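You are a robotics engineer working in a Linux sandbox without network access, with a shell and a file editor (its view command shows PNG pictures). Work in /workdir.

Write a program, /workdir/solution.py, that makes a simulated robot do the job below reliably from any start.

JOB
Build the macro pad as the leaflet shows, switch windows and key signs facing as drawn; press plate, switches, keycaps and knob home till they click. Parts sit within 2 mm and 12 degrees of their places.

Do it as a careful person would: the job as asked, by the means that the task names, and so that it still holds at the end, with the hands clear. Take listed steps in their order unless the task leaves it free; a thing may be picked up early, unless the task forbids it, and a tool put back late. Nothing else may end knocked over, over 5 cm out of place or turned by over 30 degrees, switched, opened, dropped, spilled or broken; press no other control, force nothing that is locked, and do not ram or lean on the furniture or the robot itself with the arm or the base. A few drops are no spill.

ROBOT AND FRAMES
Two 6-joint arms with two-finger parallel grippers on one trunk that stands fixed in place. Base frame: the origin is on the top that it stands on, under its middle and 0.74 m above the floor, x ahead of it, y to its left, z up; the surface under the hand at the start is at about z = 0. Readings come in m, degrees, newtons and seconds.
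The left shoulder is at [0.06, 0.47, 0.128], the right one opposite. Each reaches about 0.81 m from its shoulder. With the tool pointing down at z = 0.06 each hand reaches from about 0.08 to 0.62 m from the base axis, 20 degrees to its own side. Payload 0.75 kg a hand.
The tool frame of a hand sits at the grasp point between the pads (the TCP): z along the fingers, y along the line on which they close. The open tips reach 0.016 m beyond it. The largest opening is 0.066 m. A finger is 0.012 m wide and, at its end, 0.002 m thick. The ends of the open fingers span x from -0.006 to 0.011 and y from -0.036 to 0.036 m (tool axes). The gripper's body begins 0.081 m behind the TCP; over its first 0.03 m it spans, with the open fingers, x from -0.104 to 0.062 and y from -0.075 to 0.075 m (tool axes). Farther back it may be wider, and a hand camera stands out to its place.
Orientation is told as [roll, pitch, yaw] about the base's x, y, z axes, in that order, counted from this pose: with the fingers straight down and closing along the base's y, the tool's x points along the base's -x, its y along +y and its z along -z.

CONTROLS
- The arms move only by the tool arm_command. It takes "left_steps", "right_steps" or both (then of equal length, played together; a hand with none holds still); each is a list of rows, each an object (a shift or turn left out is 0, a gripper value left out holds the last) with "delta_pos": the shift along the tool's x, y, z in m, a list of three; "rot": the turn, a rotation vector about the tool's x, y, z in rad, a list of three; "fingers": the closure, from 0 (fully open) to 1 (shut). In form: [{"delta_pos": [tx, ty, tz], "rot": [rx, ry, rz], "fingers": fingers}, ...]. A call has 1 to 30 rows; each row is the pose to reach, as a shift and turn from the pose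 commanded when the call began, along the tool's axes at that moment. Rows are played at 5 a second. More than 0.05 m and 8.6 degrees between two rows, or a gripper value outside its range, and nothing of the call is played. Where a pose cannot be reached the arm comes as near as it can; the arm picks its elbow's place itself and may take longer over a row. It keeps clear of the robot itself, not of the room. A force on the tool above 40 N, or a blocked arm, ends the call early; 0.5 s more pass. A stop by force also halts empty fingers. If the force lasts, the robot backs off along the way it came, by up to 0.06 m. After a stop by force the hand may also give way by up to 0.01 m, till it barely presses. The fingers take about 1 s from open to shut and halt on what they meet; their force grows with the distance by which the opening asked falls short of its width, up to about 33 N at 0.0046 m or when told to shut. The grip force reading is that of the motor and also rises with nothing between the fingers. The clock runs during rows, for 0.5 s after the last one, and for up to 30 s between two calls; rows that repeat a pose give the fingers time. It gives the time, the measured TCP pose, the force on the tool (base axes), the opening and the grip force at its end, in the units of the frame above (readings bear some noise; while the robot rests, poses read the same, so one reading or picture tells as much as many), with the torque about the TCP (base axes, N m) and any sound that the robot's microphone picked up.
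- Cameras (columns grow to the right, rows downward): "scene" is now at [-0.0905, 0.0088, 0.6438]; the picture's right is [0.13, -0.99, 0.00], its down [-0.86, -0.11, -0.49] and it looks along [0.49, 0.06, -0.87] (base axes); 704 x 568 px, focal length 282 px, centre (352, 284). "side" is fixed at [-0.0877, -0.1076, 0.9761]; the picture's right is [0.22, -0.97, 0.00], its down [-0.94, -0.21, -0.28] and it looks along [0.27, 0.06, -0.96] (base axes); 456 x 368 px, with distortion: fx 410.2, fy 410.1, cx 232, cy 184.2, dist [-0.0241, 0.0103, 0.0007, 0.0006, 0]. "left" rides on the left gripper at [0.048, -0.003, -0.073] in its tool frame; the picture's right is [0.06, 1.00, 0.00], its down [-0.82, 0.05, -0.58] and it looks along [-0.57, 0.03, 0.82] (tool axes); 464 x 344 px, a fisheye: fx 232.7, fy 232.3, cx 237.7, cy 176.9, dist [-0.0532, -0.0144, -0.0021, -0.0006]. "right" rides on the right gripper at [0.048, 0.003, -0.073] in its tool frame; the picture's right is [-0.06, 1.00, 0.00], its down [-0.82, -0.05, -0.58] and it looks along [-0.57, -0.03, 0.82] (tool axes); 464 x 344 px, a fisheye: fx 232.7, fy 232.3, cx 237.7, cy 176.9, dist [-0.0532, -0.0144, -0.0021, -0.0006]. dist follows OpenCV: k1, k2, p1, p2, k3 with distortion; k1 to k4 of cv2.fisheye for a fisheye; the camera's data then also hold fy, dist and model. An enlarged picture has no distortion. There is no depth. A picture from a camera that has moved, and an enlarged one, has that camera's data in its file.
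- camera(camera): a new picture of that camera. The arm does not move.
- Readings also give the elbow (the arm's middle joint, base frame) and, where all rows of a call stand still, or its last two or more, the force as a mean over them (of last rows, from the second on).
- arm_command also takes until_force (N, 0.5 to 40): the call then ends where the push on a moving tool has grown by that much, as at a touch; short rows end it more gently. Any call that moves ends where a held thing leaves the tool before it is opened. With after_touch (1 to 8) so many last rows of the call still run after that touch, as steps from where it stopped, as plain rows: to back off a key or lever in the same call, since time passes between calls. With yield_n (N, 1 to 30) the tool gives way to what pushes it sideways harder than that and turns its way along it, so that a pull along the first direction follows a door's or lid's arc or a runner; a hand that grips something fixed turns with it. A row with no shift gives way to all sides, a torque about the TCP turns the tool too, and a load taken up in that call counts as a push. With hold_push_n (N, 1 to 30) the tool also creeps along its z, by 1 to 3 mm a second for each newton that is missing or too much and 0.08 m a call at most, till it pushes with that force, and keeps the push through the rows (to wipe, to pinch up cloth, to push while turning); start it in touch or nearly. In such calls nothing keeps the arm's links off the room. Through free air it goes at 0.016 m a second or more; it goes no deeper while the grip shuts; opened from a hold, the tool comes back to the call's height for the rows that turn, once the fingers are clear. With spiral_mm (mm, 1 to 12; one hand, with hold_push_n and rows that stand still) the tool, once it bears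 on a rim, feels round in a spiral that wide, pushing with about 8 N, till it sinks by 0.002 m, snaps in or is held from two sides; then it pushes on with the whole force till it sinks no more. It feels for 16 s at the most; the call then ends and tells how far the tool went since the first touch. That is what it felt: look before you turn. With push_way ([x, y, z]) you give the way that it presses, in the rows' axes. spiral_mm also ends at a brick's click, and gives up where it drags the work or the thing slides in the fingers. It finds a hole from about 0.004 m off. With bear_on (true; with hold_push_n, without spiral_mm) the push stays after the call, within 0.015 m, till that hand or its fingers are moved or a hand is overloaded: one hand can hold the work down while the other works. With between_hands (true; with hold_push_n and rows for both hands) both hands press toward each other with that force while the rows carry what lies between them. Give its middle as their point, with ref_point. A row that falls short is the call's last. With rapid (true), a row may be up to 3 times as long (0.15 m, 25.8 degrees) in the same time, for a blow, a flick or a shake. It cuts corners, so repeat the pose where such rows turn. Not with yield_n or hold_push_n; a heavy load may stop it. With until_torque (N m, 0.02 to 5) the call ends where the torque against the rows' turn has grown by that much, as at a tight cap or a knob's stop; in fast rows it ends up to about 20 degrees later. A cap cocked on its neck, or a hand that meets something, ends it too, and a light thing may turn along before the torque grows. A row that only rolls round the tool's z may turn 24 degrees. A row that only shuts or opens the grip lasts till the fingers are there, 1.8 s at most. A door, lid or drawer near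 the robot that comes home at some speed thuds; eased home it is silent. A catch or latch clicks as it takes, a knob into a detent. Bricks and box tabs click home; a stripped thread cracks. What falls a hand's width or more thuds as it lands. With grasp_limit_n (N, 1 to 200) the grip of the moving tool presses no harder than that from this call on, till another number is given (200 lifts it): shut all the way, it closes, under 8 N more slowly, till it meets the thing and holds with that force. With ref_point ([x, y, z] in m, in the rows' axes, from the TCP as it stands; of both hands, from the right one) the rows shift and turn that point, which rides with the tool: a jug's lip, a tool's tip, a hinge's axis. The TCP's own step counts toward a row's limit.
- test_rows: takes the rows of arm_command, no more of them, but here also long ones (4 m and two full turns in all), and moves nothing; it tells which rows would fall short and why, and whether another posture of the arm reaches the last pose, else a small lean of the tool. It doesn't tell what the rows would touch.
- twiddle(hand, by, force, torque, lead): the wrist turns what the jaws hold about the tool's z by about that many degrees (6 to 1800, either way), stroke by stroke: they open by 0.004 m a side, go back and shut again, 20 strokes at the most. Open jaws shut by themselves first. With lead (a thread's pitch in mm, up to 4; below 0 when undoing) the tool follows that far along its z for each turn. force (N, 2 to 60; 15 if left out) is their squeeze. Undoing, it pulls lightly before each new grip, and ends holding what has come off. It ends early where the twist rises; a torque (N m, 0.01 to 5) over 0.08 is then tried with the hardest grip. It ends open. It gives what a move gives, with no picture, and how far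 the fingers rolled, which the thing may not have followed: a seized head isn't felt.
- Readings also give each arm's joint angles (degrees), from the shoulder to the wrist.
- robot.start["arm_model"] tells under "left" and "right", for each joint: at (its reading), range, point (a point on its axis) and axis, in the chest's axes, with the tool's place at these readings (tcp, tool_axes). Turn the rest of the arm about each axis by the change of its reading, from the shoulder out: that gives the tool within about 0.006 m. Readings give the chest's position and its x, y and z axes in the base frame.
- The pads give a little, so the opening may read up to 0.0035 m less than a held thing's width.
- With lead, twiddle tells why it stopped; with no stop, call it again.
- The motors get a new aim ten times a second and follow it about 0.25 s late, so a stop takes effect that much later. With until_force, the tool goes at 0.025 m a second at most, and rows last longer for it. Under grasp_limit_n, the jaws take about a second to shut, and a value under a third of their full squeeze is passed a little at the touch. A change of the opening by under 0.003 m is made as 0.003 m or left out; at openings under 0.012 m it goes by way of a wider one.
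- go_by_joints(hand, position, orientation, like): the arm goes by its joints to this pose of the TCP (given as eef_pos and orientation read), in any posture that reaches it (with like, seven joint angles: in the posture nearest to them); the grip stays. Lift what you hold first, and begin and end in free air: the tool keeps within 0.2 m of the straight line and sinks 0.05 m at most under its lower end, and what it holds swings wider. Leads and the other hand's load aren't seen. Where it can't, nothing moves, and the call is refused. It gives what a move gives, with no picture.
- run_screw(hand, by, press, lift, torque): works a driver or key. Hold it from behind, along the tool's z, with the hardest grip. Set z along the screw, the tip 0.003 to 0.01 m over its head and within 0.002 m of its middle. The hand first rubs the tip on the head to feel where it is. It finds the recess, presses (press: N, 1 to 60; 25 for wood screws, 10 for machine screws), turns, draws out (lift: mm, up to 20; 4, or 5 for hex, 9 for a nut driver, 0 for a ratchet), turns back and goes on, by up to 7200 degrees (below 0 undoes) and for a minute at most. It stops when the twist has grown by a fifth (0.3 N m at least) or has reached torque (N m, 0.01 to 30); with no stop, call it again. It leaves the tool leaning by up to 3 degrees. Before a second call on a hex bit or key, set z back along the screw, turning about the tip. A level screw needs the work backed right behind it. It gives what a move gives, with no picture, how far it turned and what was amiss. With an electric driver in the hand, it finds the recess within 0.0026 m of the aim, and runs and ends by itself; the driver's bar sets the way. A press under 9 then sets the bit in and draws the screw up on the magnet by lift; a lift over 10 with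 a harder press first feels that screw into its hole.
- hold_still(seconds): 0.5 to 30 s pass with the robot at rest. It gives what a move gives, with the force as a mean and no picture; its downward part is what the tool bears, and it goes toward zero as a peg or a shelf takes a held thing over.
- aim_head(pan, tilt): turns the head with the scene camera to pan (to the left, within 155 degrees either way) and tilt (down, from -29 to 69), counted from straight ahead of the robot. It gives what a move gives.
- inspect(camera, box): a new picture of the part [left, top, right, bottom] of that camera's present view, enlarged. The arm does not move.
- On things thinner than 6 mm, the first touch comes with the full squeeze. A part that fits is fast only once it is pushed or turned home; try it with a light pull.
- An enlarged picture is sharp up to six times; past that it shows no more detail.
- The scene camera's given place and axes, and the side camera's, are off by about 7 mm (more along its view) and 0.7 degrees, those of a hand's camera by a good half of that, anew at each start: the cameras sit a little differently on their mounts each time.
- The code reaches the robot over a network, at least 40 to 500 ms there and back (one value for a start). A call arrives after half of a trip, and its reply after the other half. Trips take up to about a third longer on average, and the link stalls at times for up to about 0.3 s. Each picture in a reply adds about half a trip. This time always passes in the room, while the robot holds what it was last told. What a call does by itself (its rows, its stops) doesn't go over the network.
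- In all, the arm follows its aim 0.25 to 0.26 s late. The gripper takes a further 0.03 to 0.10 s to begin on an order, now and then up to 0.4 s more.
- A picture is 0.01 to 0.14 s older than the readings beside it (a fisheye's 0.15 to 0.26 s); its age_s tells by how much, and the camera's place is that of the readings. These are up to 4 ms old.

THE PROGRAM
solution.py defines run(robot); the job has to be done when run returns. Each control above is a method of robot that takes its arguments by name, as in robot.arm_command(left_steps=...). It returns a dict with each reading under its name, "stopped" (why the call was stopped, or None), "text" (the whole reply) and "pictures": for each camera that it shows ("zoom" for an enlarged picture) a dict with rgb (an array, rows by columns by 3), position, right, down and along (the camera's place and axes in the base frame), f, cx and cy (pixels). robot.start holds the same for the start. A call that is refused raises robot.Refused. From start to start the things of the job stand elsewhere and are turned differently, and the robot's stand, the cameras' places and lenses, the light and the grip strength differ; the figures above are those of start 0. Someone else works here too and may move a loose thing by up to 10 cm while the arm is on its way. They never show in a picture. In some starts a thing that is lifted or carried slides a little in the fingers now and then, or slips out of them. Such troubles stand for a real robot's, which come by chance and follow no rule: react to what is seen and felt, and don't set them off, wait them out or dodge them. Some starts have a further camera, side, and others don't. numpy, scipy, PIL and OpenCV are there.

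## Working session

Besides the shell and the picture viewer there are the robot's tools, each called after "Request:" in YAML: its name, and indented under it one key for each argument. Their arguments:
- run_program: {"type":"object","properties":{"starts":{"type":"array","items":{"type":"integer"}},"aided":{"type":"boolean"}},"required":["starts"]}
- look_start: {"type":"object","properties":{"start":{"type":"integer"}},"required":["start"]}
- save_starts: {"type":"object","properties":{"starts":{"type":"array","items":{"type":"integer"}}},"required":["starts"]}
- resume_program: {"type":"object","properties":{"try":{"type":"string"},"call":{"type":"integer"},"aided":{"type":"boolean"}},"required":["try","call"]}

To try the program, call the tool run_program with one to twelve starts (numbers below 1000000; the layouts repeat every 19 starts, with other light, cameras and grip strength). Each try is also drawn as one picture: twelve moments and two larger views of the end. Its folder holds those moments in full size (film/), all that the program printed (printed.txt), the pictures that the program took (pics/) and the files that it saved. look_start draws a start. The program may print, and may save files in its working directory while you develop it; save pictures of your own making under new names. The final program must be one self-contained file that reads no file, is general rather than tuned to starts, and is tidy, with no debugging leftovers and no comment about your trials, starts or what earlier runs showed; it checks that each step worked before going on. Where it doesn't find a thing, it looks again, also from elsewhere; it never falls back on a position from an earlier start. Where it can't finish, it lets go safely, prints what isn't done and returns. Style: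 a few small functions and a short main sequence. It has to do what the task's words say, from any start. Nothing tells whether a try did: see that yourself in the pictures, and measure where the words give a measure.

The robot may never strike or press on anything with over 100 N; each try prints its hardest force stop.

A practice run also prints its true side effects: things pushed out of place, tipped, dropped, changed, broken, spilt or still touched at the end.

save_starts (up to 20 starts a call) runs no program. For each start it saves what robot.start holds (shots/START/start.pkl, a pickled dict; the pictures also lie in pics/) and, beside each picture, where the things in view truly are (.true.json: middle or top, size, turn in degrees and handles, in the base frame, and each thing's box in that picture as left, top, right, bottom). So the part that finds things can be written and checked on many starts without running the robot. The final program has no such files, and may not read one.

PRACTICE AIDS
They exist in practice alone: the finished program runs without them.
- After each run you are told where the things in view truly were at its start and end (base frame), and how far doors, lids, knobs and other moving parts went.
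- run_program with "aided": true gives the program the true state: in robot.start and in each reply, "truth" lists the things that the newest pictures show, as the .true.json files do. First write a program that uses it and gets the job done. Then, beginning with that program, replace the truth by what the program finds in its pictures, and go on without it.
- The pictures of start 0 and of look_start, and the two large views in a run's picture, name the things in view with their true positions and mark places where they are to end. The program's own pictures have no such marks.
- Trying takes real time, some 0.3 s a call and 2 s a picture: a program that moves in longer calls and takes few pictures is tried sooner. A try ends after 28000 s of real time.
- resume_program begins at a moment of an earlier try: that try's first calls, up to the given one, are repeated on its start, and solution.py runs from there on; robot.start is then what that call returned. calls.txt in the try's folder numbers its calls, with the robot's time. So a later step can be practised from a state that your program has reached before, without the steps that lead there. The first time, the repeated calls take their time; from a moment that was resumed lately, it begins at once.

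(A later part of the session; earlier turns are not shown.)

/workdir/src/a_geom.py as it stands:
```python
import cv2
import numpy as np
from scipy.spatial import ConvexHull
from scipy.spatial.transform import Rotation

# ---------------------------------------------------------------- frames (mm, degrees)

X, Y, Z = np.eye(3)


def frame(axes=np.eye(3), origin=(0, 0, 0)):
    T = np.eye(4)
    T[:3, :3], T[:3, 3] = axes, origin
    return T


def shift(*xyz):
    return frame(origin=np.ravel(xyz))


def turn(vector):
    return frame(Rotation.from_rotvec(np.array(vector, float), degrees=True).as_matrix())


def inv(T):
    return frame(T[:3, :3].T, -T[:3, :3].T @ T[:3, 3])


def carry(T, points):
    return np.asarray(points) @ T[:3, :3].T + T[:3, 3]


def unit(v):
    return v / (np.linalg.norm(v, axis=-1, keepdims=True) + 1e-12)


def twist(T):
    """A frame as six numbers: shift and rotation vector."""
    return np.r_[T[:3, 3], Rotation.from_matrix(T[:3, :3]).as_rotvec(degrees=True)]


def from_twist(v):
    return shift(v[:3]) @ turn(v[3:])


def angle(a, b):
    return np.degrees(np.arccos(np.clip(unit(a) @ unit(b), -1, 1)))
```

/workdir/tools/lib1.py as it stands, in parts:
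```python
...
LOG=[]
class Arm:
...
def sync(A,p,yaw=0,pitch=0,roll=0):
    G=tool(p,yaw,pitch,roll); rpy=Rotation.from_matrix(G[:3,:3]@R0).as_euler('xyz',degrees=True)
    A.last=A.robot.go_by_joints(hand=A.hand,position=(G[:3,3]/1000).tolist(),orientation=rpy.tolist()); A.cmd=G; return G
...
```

View /tmp/a.png

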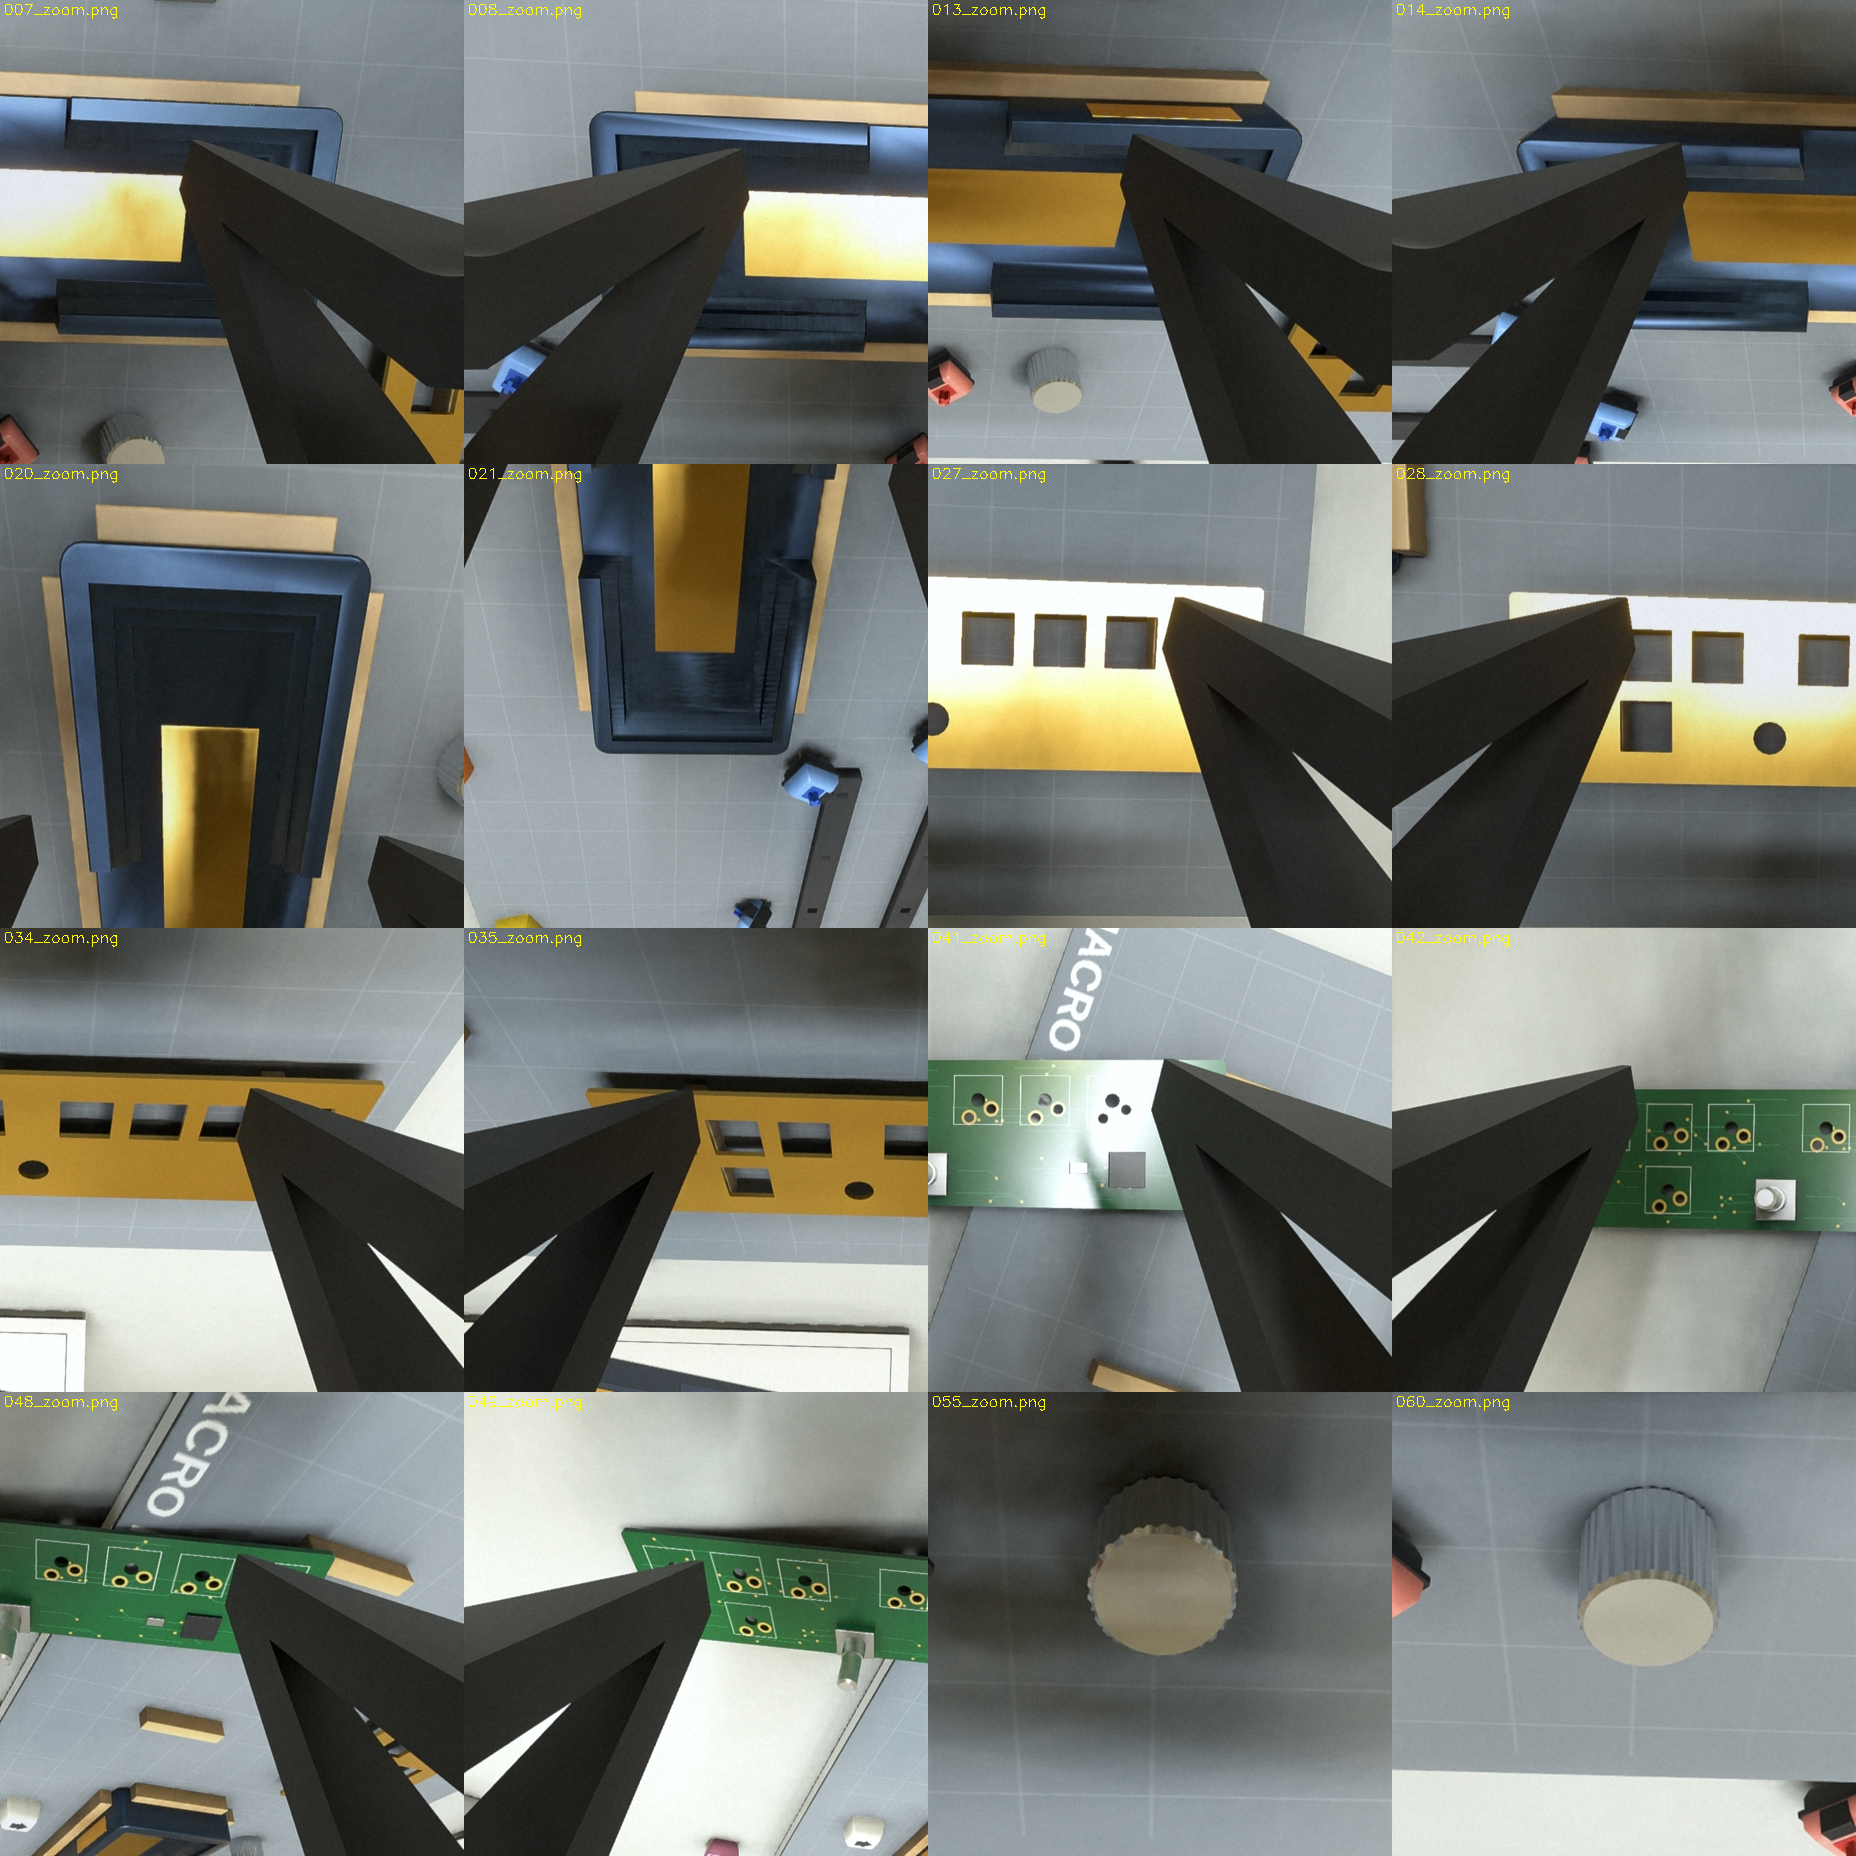

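```bash
cd /workdir && cat > /tmp/e.py <<'E'
def main(robot):
    L=Arm(robot,'left'); R=Arm(robot,'right')
    sync(R,[300,-450,250]); sync(L,[300,450,250])
    robot.aim_head(pan=0,tilt=60)
    r=robot.camera(camera='scene'); LOG.append(dict(name='scene',pic=r['pictures']['scene'],truth=r.get('truth')))
    for v in (196,306):
        for u in (148,282,416):
            r=robot.inspect(camera='scene',box=[u,v,u+141,v+114]); LOG.append(dict(name='tile',pic=r['pictures']['zoom'],box=(u,v)))
    r=robot.inspect(camera='scene',box=[310,120,451,234]); LOG.append(dict(name='leaflet',pic=r['pictures']['zoom']))
E
cat src/a_geom.py tools/lib1.py /tmp/e.py > solution.py
```

```text
(no output)
```

Request:
run_program:
  starts: [19,20,21,22,23,24,25,26,27,28]
  aided: true

```text
start 19: the program ran to its end; ended at 5 s after 11 calls; force stops 0; side effects: none; picture: runs/013_start19/film.png
truly, at the start (base frame, m): green circuit board middle [0.156, 0.258, 0.023], turned 112.0 degrees; brass switch plate middle [0.3, 0.195, 0.018], turned -90.0 degrees; red pad switch middle [0.388, 0.081, 0.007], turned 179.0 degrees; red pad switch middle [0.304, -0.082, 0.019], turned -60.0 degrees; red pad switch middle [0.329, -0.151, 0.018], turned -150.0 degrees; red pad switch middle [0.386, -0.21, 0.008], turned 122.0 degrees; blue pad switch middle [0.362, -0.088, 0.019], turned 176.0 degrees; blue pad switch middle [0.28, -0.199, 0.018], turned 88.0 degrees; blue pad switch middle [0.362, -0.201, 0.019], turned -164.0 degrees; blue pad switch middle [0.299, -0.26, 0.021], turned -90.0 degrees; white pad keycap middle [0.226, -0.226, 0.016], turned -61.0 degrees; green pad keycap middle [0.074, -0.126, 0.006], turned -41.0 degrees; teal pad keycap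 middle [0.235, -0.331, 0.006], turned -178.0 degrees; purple pad keycap middle [0.106, -0.231, 0.006], turned -118.0 degrees; red pad keycap middle [0.199, -0.332, 0.006], turned -97.0 degrees; yellow pad keycap middle [0.118, -0.025, 0.006], turned -68.0 degrees
truly, at the end (base frame, m): green circuit board middle [0.156, 0.258, 0.023], turned 112.0 degrees; brass switch plate middle [0.3, 0.195, 0.018], turned -90.0 degrees; red pad switch middle [0.388, 0.081, 0.007], turned 179.0 degrees; red pad switch middle [0.304, -0.082, 0.019], turned -60.0 degrees; red pad switch middle [0.329, -0.151, 0.018], turned -150.0 degrees; red pad switch middle [0.386, -0.21, 0.008], turned 122.0 degrees; blue pad switch middle [0.362, -0.088, 0.019], turned 176.0 degrees; blue pad switch middle [0.28, -0.199, 0.018], turned 88.0 degrees; blue pad switch middle [0.362, -0.201, 0.019], turned -164.0 degrees; blue pad switch middle [0.299, -0.26, 0.021], turned -90.0 degrees; white pad keycap middle [0.226, -0.226, 0.016], turned -61.0 degrees; green pad keycap middle [0.074, -0.126, 0.006], turned -41.0 degrees; teal pad keycap middle [0.235, -0.331, 0.006], turned -178.0 degrees; purple pad keycap middle [0.106, -0.231, 0.006], turned -118.0 degrees; red pad keycap middle [0.199, -0.332, 0.006], turned -97.0 degrees; yellow pad keycap middle [0.118, -0.025, 0.006], turned -68.0 degrees

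start 20: the program ran to its end; ended at 7 s after 11 calls; force stops 0; side effects: none; picture: runs/013_start20/film.png
truly, at the start (base frame, m): green circuit board middle [0.178, 0.251, 0.02], turned -161.0 degrees; brass switch plate middle [0.35, 0.245, 0.018], turned -90.0 degrees; red pad switch middle [0.361, 0.052, 0.019], turned -53.0 degrees; red pad switch middle [0.434, 0.133, 0.009], turned -47.0 degrees; red pad switch middle [0.41, -0.068, 0.019], turned -98.0 degrees; red pad switch middle [0.405, -0.308, 0.008], turned 7.0 degrees; blue pad switch middle [0.41, -0.105, 0.019], turned 162.0 degrees; blue pad switch middle [0.334, -0.063, 0.019], turned 62.0 degrees; blue pad switch middle [0.378, -0.043, 0.019], turned 152.0 degrees; blue pad switch middle [0.321, -0.172, 0.017], turned -10.0 degrees; white pad keycap middle [0.222, 0.097, 0.016], turned -90.0 degrees; green pad keycap middle [0.17, -0.143, 0.006], turned -78.0 degrees; teal pad keycap middle [0.162, -0.286, 0.006], turned -145.0 degrees; purple pad keycap middle [0.122, -0.094, 0.006], turned -178.0 degrees; red pad keycap middle [0.301, -0.298, 0.006], turned -131.0 degrees; yellow pad keycap middle [0.21, -0.19, 0.016], turned -159.0 degrees
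truly, at the end (base frame, m): green circuit board middle [0.178, 0.251, 0.02], turned -161.0 degrees; brass switch plate middle [0.35, 0.245, 0.018], turned -90.0 degrees; red pad switch middle [0.361, 0.052, 0.019], turned -53.0 degrees; red pad switch middle [0.434, 0.133, 0.009], turned -47.0 degrees; red pad switch middle [0.41, -0.068, 0.019], turned -98.0 degrees; red pad switch middle [0.405, -0.308, 0.008], turned 7.0 degrees; blue pad switch middle [0.41, -0.105, 0.019], turned 162.0 degrees; blue pad switch middle [0.334, -0.063, 0.019], turned 62.0 degrees; blue pad switch middle [0.378, -0.043, 0.019], turned 152.0 degrees; blue pad switch middle [0.321, -0.172, 0.017], turned -10.0 degrees; white pad keycap middle [0.222, 0.097, 0.016], turned -90.0 degrees; green pad keycap middle [0.17, -0.143, 0.006], turned -78.0 degrees; teal pad keycap middle [0.162, -0.286, 0.006], turned -145.0 degrees; purple pad keycap middle [0.122, -0.094, 0.006], turned -178.0 degrees; red pad keycap middle [0.301, -0.298, 0.006], turned -131.0 degrees; yellow pad keycap middle [0.21, -0.19, 0.016], turned -159.0 degrees

start 21: the program ran to its end; ended at 7 s after 11 calls; force stops 0; side effects: none; picture: runs/013_start21/film.png
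truly, at the start (base frame, m): green circuit board middle [0.178, 0.259, 0.021], turned -19.0 degrees; brass switch plate middle [0.3, 0.245, 0.018], turned -90.0 degrees; red pad switch middle [0.38, -0.129, 0.007], turned 3.0 degrees; red pad switch middle [0.385, 0.094, 0.009], turned -67.0 degrees; red pad switch middle [0.315, -0.131, 0.019], turned -15.0 degrees; red pad switch middle [0.289, -0.263, 0.008], turned -4.0 degrees; blue pad switch middle [0.343, 0.142, 0.019], turned 77.0 degrees; blue pad switch middle [0.387, -0.145, 0.008], turned 93.0 degrees; blue pad switch middle [0.356, 0.053, 0.019], turned 79.0 degrees; blue pad switch middle [0.417, -0.205, 0.007], turned 45.0 degrees; white pad keycap middle [0.042, -0.083, 0.006], turned -83.0 degrees; green pad keycap middle [0.143, -0.143, 0.016], turned 158.0 degrees; teal pad keycap middle [0.22, -0.294, 0.006], turned 84.0 degrees; purple pad keycap middle [0.179, 0.022, 0.016], turned -100.0 degrees; red pad keycap middle [0.108, -0.239, 0.006], turned -170.0 degrees; yellow pad keycap middle [0.063, -0.143, 0.006], turned 59.0 degrees
truly, at the end (base frame, m): green circuit board middle [0.178, 0.259, 0.021], turned -19.0 degrees; brass switch plate middle [0.3, 0.245, 0.018], turned -90.0 degrees; red pad switch middle [0.38, -0.129, 0.007], turned 3.0 degrees; red pad switch middle [0.385, 0.094, 0.009], turned -67.0 degrees; red pad switch middle [0.315, -0.131, 0.019], turned -15.0 degrees; red pad switch middle [0.289, -0.263, 0.008], turned -4.0 degrees; blue pad switch middle [0.343, 0.142, 0.019], turned 77.0 degrees; blue pad switch middle [0.387, -0.145, 0.008], turned 93.0 degrees; blue pad switch middle [0.356, 0.053, 0.019], turned 79.0 degrees; blue pad switch middle [0.417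, -0.205, 0.007], turned 45.0 degrees; white pad keycap middle [0.042, -0.083, 0.006], turned -83.0 degrees; green pad keycap middle [0.143, -0.143, 0.016], turned 158.0 degrees; teal pad keycap middle [0.22, -0.294, 0.006], turned 84.0 degrees; purple pad keycap middle [0.179, 0.022, 0.016], turned -100.0 degrees; red pad keycap middle [0.108, -0.239, 0.006], turned -170.0 degrees; yellow pad keycap middle [0.063, -0.143, 0.006], turned 59.0 degrees

start 22: the program ran to its end; ended at 6 s after 11 calls; force stops 0; side effects: none; picture: runs/013_start22/film.png
truly, at the start (base frame, m): green circuit board middle [0.145, 0.184, 0.021], turned -174.0 degrees; brass switch plate middle [0.3, 0.195, 0.018], turned -90.0 degrees; red pad switch middle [0.383, 0.008, 0.009], turned 61.0 degrees; red pad switch middle [0.364, -0.111, 0.019], turned -164.0 degrees; red pad switch middle [0.417, -0.157, 0.008], turned 151.0 degrees; red pad switch middle [0.38, -0.292, 0.009], turned 179.0 degrees; blue pad switch middle [0.316, -0.13, 0.019], turned -90.0 degrees; blue pad switch middle [0.331, 0.036, 0.019], turned 50.0 degrees; blue pad switch middle [0.316, -0.039, 0.019], turned 141.0 degrees; blue pad switch middle [0.268, -0.235, 0.019], turned 2.0 degrees; white pad keycap middle [0.145, -0.162, 0.016], turned -19.0 degrees; green pad keycap middle [0.225, -0.185, 0.016], turned -153.0 degrees; teal pad keycap middle [0.107, -0.267, 0.006], turned -90.0 degrees; purple pad keycap middle [0.109, -0.115, 0.006], turned -135.0 degrees; red pad keycap middle [0.224, -0.258, 0.016], turned 144.0 degrees; yellow pad keycap middle [-0.005, -0.074, 0.006], turned 40.0 degrees
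truly, at the end (base frame, m): green circuit board middle [0.145, 0.184, 0.021], turned -174.0 degrees; brass switch plate middle [0.3, 0.195, 0.018], turned -90.0 degrees; red pad switch middle [0.383, 0.008, 0.009], turned 61.0 degrees; red pad switch middle [0.364, -0.111, 0.019], turned -164.0 degrees; red pad switch middle [0.417, -0.157, 0.008], turned 151.0 degrees; red pad switch middle [0.38, -0.292, 0.009], turned 179.0 degrees; blue pad switch middle [0.316, -0.13, 0.019], turned -90.0 degrees; blue pad switch middle [0.331, 0.036, 0.019], turned 50.0 degrees; blue pad switch middle [0.316, -0.039, 0.019], turned 141.0 degrees; blue pad switch middle [0.268, -0.235, 0.019], turned 2.0 degrees; white pad keycap middle [0.145, -0.162, 0.016], turned -19.0 degrees; green pad keycap middle [0.225, -0.185, 0.016], turned -153.0 degrees; teal pad keycap middle [0.107, -0.267, 0.006], turned -90.0 degrees; purple pad keycap middle [0.109, -0.115, 0.006], turned -135.0 degrees; red pad keycap middle [0.224, -0.258, 0.016], turned 144.0 degrees; yellow pad keycap middle [-0.005, -0.074, 0.006], turned 40.0 degrees

start 23: the program ran to its end; ended at 9 s after 11 calls; force stops 0; side effects: none; picture: runs/013_start23/film.png
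truly, at the start (base frame, m): green circuit board middle [0.184, 0.246, 0.021], turned 13.0 degrees; brass switch plate middle [0.35, 0.295, 0.018], turned -90.0 degrees; red pad switch middle [0.374, 0.008, 0.019], turned -147.0 degrees; red pad switch middle [0.323, -0.04, 0.018], turned 109.0 degrees; red pad switch middle [0.367, 0.139, 0.019], turned 57.0 degrees; red pad switch middle [0.374, -0.151, 0.017], turned 99.0 degrees; blue pad switch middle [0.437, 0.021, 0.009], turned -147.0 degrees; blue pad switch middle [0.436, -0.047, 0.008], turned 156.0 degrees; blue pad switch middle [0.454, -0.05, 0.007], turned -22.0 degrees; blue pad switch middle [0.367, -0.127, 0.017], turned 92.0 degrees; white pad keycap middle [0.161, -0.132, 0.006], turned -170.0 degrees; green pad keycap middle [0.241, -0.119, 0.016], turned 98.0 degrees; teal pad keycap middle [0.291, -0.176, 0.016], turned 41.0 degrees; purple pad keycap middle [0.291, -0.137, 0.016], turned 143.0 degrees; red pad keycap middle [0.199, -0.238, 0.006], turned 160.0 degrees; yellow pad keycap middle [0.129, 0.028, 0.006], turned -89.0 degrees
truly, at the end (base frame, m): green circuit board middle [0.184, 0.246, 0.021], turned 13.0 degrees; brass switch plate middle [0.35, 0.295, 0.018], turned -90.0 degrees; red pad switch middle [0.374, 0.008, 0.019], turned -147.0 degrees; red pad switch middle [0.323, -0.04, 0.018], turned 109.0 degrees; red pad switch middle [0.367, 0.139, 0.019], turned 57.0 degrees; red pad switch middle [0.374, -0.151, 0.017], turned 99.0 degrees; blue pad switch middle [0.437, 0.021, 0.009], turned -147.0 degrees; blue pad switch middle [0.436, -0.047, 0.008], turned 156.0 degrees; blue pad switch middle [0.454, -0.05, 0.007], turned -22.0 degrees; blue pad switch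 middle [0.367, -0.127, 0.017], turned 92.0 degrees; white pad keycap middle [0.161, -0.132, 0.006], turned -170.0 degrees; green pad keycap middle [0.241, -0.119, 0.016], turned 98.0 degrees; teal pad keycap middle [0.291, -0.176, 0.016], turned 41.0 degrees; purple pad keycap middle [0.291, -0.137, 0.016], turned 143.0 degrees; red pad keycap middle [0.199, -0.238, 0.006], turned 160.0 degrees; yellow pad keycap middle [0.129, 0.028, 0.006], turned -89.0 degrees

start 24: the program ran to its end; ended at 10 s after 11 calls; force stops 0; side effects: none; picture: runs/013_start24/film.png
truly, at the start (base frame, m): green circuit board middle [0.159, 0.21, 0.016], turned -76.0 degrees; brass switch plate middle [0.35, 0.195, 0.018], turned -90.0 degrees; red pad switch middle [0.412, -0.053, 0.019], turned -25.0 degrees; red pad switch middle [0.374, -0.061, 0.019], turned -97.0 degrees; red pad switch middle [0.377, 0.091, 0.019], turned 64.0 degrees; red pad switch middle [0.323, -0.141, 0.019], turned -54.0 degrees; blue pad switch middle [0.437, -0.114, 0.008], turned -18.0 degrees; blue pad switch middle [0.361, -0.093, 0.019], turned -107.0 degrees; blue pad switch middle [0.434, 0.096, 0.007], turned -128.0 degrees; blue pad switch middle [0.335, -0.226, 0.018], turned -122.0 degrees; white pad keycap middle [0.212, -0.102, 0.016], turned -57.0 degrees; green pad keycap middle [0.181, -0.185, 0.01], turned 1.0 degrees; teal pad keycap middle [0.235, -0.348, 0.006], turned 19.0 degrees; purple pad keycap middle [0.054, -0.112, 0.006], turned 95.0 degrees; red pad keycap middle [0.143, -0.277, 0.006], turned -35.0 degrees; yellow pad keycap middle [0.202, 0.009, 0.016], turned 81.0 degrees
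truly, at the end (base frame, m): green circuit board middle [0.159, 0.21, 0.016], turned -76.0 degrees; brass switch plate middle [0.35, 0.195, 0.018], turned -90.0 degrees; red pad switch middle [0.412, -0.053, 0.019], turned -25.0 degrees; red pad switch middle [0.374, -0.061, 0.019], turned -97.0 degrees; red pad switch middle [0.377, 0.091, 0.019], turned 64.0 degrees; red pad switch middle [0.323, -0.141, 0.019], turned -54.0 degrees; blue pad switch middle [0.437, -0.114, 0.008], turned -18.0 degrees; blue pad switch middle [0.361, -0.093, 0.019], turned -107.0 degrees; blue pad switch middle [0.434, 0.096, 0.007], turned -128.0 degrees; blue pad switch middle [0.335, -0.226, 0.018], turned -122.0 degrees; white pad keycap middle [0.212, -0.102, 0.016], turned -57.0 degrees; green pad keycap middle [0.181, -0.185, 0.01], turned 1.0 degrees; teal pad keycap middle [0.235, -0.348, 0.006], turned 19.0 degrees; purple pad keycap middle [0.054, -0.112, 0.006], turned 95.0 degrees; red pad keycap middle [0.143, -0.277, 0.006], turned -35.0 degrees; yellow pad keycap middle [0.202, 0.009, 0.016], turned 81.0 degrees

start 25: the program ran to its end; ended at 9 s after 11 calls; force stops 0; side effects: none; picture: runs/013_start25/film.png
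truly, at the start (base frame, m): green circuit board middle [0.257, 0.332, 0.028], turned 22.0 degrees; brass switch plate middle [0.35, 0.295, 0.018], turned -90.0 degrees; red pad switch middle [0.329, -0.03, 0.019], turned -108.0 degrees; red pad switch middle [0.431, 0.114, 0.008], turned -82.0 degrees; red pad switch middle [0.393, -0.116, 0.021], turned -90.0 degrees; red pad switch middle [0.456, -0.144, 0.008], turned -113.0 degrees; blue pad switch middle [0.356, 0.032, 0.019], turned 47.0 degrees; blue pad switch middle [0.349, -0.072, 0.021], turned -90.0 degrees; blue pad switch middle [0.396, -0.003, 0.019], turned -72.0 degrees; blue pad switch middle [0.305, -0.111, 0.019], turned 123.0 degrees; white pad keycap middle [0.115, -0.141, 0.006], turned 136.0 degrees; green pad keycap middle [0.24, -0.061, 0.016], turned -1.0 degrees; teal pad keycap middle [0.172, -0.221, 0.006], turned 174.0 degrees; purple pad keycap middle [0.212, 0.048, 0.016], turned -92.0 degrees; red pad keycap middle [0.267, -0.219, 0.006], turned 180.0 degrees; yellow pad keycap middle [0.209, 0.17, 0.016], turned 6.0 degrees
truly, at the end (base frame, m): green circuit board middle [0.257, 0.332, 0.028], turned 22.0 degrees; brass switch plate middle [0.35, 0.295, 0.018], turned -90.0 degrees; red pad switch middle [0.329, -0.03, 0.019], turned -108.0 degrees; red pad switch middle [0.431, 0.114, 0.008], turned -82.0 degrees; red pad switch middle [0.393, -0.116, 0.021], turned -90.0 degrees; red pad switch middle [0.456, -0.144, 0.008], turned -113.0 degrees; blue pad switch middle [0.356, 0.032, 0.019], turned 47.0 degrees; blue pad switch middle [0.349, -0.072, 0.021], turned -90.0 degrees; blue pad switch middle [0.396, -0.003, 0.019], turned -72.0 degrees; blue pad switch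 middle [0.305, -0.111, 0.019], turned 123.0 degrees; white pad keycap middle [0.115, -0.141, 0.006], turned 136.0 degrees; green pad keycap middle [0.24, -0.061, 0.016], turned -1.0 degrees; teal pad keycap middle [0.172, -0.221, 0.006], turned 174.0 degrees; purple pad keycap middle [0.212, 0.048, 0.016], turned -92.0 degrees; red pad keycap middle [0.267, -0.219, 0.006], turned 180.0 degrees; yellow pad keycap middle [0.209, 0.17, 0.016], turned 6.0 degrees

start 26: the program ran to its end; ended at 11 s after 11 calls; force stops 0; side effects: none; picture: runs/013_start26/film.png
truly, at the start (base frame, m): green circuit board middle [0.205, 0.258, 0.023], turned -33.0 degrees; brass switch plate middle [0.35, 0.245, 0.018], turned -90.0 degrees; red pad switch middle [0.348, -0.019, 0.019], turned 140.0 degrees; red pad switch middle [0.43, -0.122, 0.008], turned 39.0 degrees; red pad switch middle [0.373, 0.079, 0.019], turned -134.0 degrees; red pad switch middle [0.399, -0.276, 0.008], turned -91.0 degrees; blue pad switch middle [0.382, -0.124, 0.018], turned 93.0 degrees; blue pad switch middle [0.433, -0.159, 0.009], turned 28.0 degrees; blue pad switch middle [0.401, -0.035, 0.019], turned -164.0 degrees; blue pad switch middle [0.299, -0.283, 0.008], turned -168.0 degrees; white pad keycap middle [0.052, -0.119, 0.006], turned 24.0 degrees; green pad keycap middle [0.204, -0.156, 0.016], turned -8.0 degrees; teal pad keycap middle [0.194, -0.328, 0.006], turned 47.0 degrees; purple pad keycap middle [0.209, 0.127, 0.016], turned 4.0 degrees; red pad keycap middle [0.244, -0.221, 0.016], turned 162.0 degrees; yellow pad keycap middle [0.198, 0.084, 0.016], turned 79.0 degrees
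truly, at the end (base frame, m): green circuit board middle [0.205, 0.258, 0.023], turned -33.0 degrees; brass switch plate middle [0.35, 0.245, 0.018], turned -90.0 degrees; red pad switch middle [0.348, -0.019, 0.019], turned 140.0 degrees; red pad switch middle [0.43, -0.122, 0.008], turned 39.0 degrees; red pad switch middle [0.373, 0.079, 0.019], turned -134.0 degrees; red pad switch middle [0.399, -0.276, 0.008], turned -91.0 degrees; blue pad switch middle [0.382, -0.124, 0.018], turned 93.0 degrees; blue pad switch middle [0.433, -0.159, 0.009], turned 28.0 degrees; blue pad switch middle [0.401, -0.035, 0.019], turned -164.0 degrees; blue pad switch middle [0.299, -0.283, 0.008], turned -168.0 degrees; white pad keycap middle [0.052, -0.119, 0.006], turned 24.0 degrees; green pad keycap middle [0.204, -0.156, 0.016], turned -8.0 degrees; teal pad keycap middle [0.194, -0.328, 0.006], turned 47.0 degrees; purple pad keycap middle [0.209, 0.127, 0.016], turned 4.0 degrees; red pad keycap middle [0.244, -0.221, 0.016], turned 162.0 degrees; yellow pad keycap middle [0.198, 0.084, 0.016], turned 79.0 degrees

start 27: the program ran to its end; ended at 9 s after 11 calls; force stops 0; side effects: none; picture: runs/013_start27/film.png
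truly, at the start (base frame, m): green circuit board middle [0.243, 0.217, 0.026], turned 29.0 degrees; brass switch plate middle [0.35, 0.245, 0.018], turned -90.0 degrees; red pad switch middle [0.453, -0.116, 0.007], turned -128.0 degrees; red pad switch middle [0.418, 0.048, 0.019], turned -23.0 degrees; red pad switch middle [0.35, 0.048, 0.019], turned 174.0 degrees; red pad switch middle [0.366, -0.206, 0.018], turned -164.0 degrees; blue pad switch middle [0.453, 0.111, 0.007], turned -132.0 degrees; blue pad switch middle [0.411, -0.019, 0.019], turned -23.0 degrees; blue pad switch middle [0.387, -0.05, 0.018], turned -163.0 degrees; blue pad switch middle [0.311, -0.179, 0.019], turned 173.0 degrees; white pad keycap middle [0.212, 0.11, 0.016], turned -37.0 degrees; green pad keycap middle [0.107, -0.014, 0.006], turned -34.0 degrees; teal pad keycap middle [0.26, -0.238, 0.016], turned 178.0 degrees; purple pad keycap middle [0.132, -0.083, 0.006], turned 83.0 degrees; red pad keycap middle [0.086, -0.204, 0.006], turned 153.0 degrees; yellow pad keycap middle [0.159, 0.036, 0.006], turned -7.0 degrees
truly, at the end (base frame, m): green circuit board middle [0.243, 0.217, 0.026], turned 29.0 degrees; brass switch plate middle [0.35, 0.245, 0.018], turned -90.0 degrees; red pad switch middle [0.453, -0.116, 0.007], turned -128.0 degrees; red pad switch middle [0.418, 0.048, 0.019], turned -23.0 degrees; red pad switch middle [0.35, 0.048, 0.019], turned 174.0 degrees; red pad switch middle [0.366, -0.206, 0.018], turned -164.0 degrees; blue pad switch middle [0.453, 0.111, 0.007], turned -132.0 degrees; blue pad switch middle [0.411, -0.019, 0.019], turned -23.0 degrees; blue pad switch middle [0.387, -0.05, 0.018], turned -163.0 degrees; blue pad switch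 middle [0.311, -0.179, 0.019], turned 173.0 degrees; white pad keycap middle [0.212, 0.11, 0.016], turned -37.0 degrees; green pad keycap middle [0.107, -0.014, 0.006], turned -34.0 degrees; teal pad keycap middle [0.26, -0.238, 0.016], turned 178.0 degrees; purple pad keycap middle [0.132, -0.083, 0.006], turned 83.0 degrees; red pad keycap middle [0.086, -0.204, 0.006], turned 153.0 degrees; yellow pad keycap middle [0.159, 0.036, 0.006], turned -7.0 degrees

start 28: the program ran to its end; ended at 7 s after 11 calls; force stops 0; side effects: none; picture: runs/013_start28/film.png
truly, at the start (base frame, m): green circuit board middle [0.205, -0.003, 0.021], turned -94.0 degrees; brass switch plate middle [0.35, 0.245, 0.018], turned -90.0 degrees; red pad switch middle [0.456, -0.071, 0.007], turned 84.0 degrees; red pad switch middle [0.328, -0.071, 0.018], turned 85.0 degrees; red pad switch middle [0.437, 0.0, 0.009], turned 175.0 degrees; red pad switch middle [0.418, -0.227, 0.019], turned -10.0 degrees; blue pad switch middle [0.432, 0.213, 0.009], turned 122.0 degrees; blue pad switch middle [0.344, -0.03, 0.019], turned 147.0 degrees; blue pad switch middle [0.415, 0.054, 0.019], turned 72.0 degrees; blue pad switch middle [0.306, -0.061, 0.019], turned -173.0 degrees; white pad keycap middle [0.138, -0.077, 0.006], turned 79.0 degrees; green pad keycap middle [0.232, -0.12, 0.016], turned 36.0 degrees; teal pad keycap middle [0.237, -0.21, 0.016], turned 0.0 degrees; purple pad keycap middle [0.261, -0.081, 0.016], turned -177.0 degrees; red pad keycap middle [0.249, -0.251, 0.01], turned -177.0 degrees; yellow pad keycap middle [0.191, -0.103, 0.016], turned 147.0 degrees
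truly, at the end (base frame, m): green circuit board middle [0.205, -0.003, 0.021], turned -94.0 degrees; brass switch plate middle [0.35, 0.245, 0.018], turned -90.0 degrees; red pad switch middle [0.456, -0.071, 0.007], turned 84.0 degrees; red pad switch middle [0.328, -0.071, 0.018], turned 85.0 degrees; red pad switch middle [0.437, 0.0, 0.009], turned 175.0 degrees; red pad switch middle [0.418, -0.227, 0.019], turned -10.0 degrees; blue pad switch middle [0.432, 0.213, 0.009], turned 122.0 degrees; blue pad switch middle [0.344, -0.03, 0.019], turned 147.0 degrees; blue pad switch middle [0.415, 0.054, 0.019], turned 72.0 degrees; blue pad switch middle [0.306, -0.061, 0.019], turned -173.0 degrees; white pad keycap middle [0.138, -0.077, 0.006], turned 79.0 degrees; green pad keycap middle [0.232, -0.12, 0.016], turned 36.0 degrees; teal pad keycap middle [0.237, -0.21, 0.016], turned 0.0 degrees; purple pad keycap middle [0.261, -0.081, 0.016], turned -177.0 degrees; red pad keycap middle [0.249, -0.251, 0.01], turned -177.0 degrees; yellow pad keycap middle [0.191, -0.103, 0.016], turned 147.0 degrees
```

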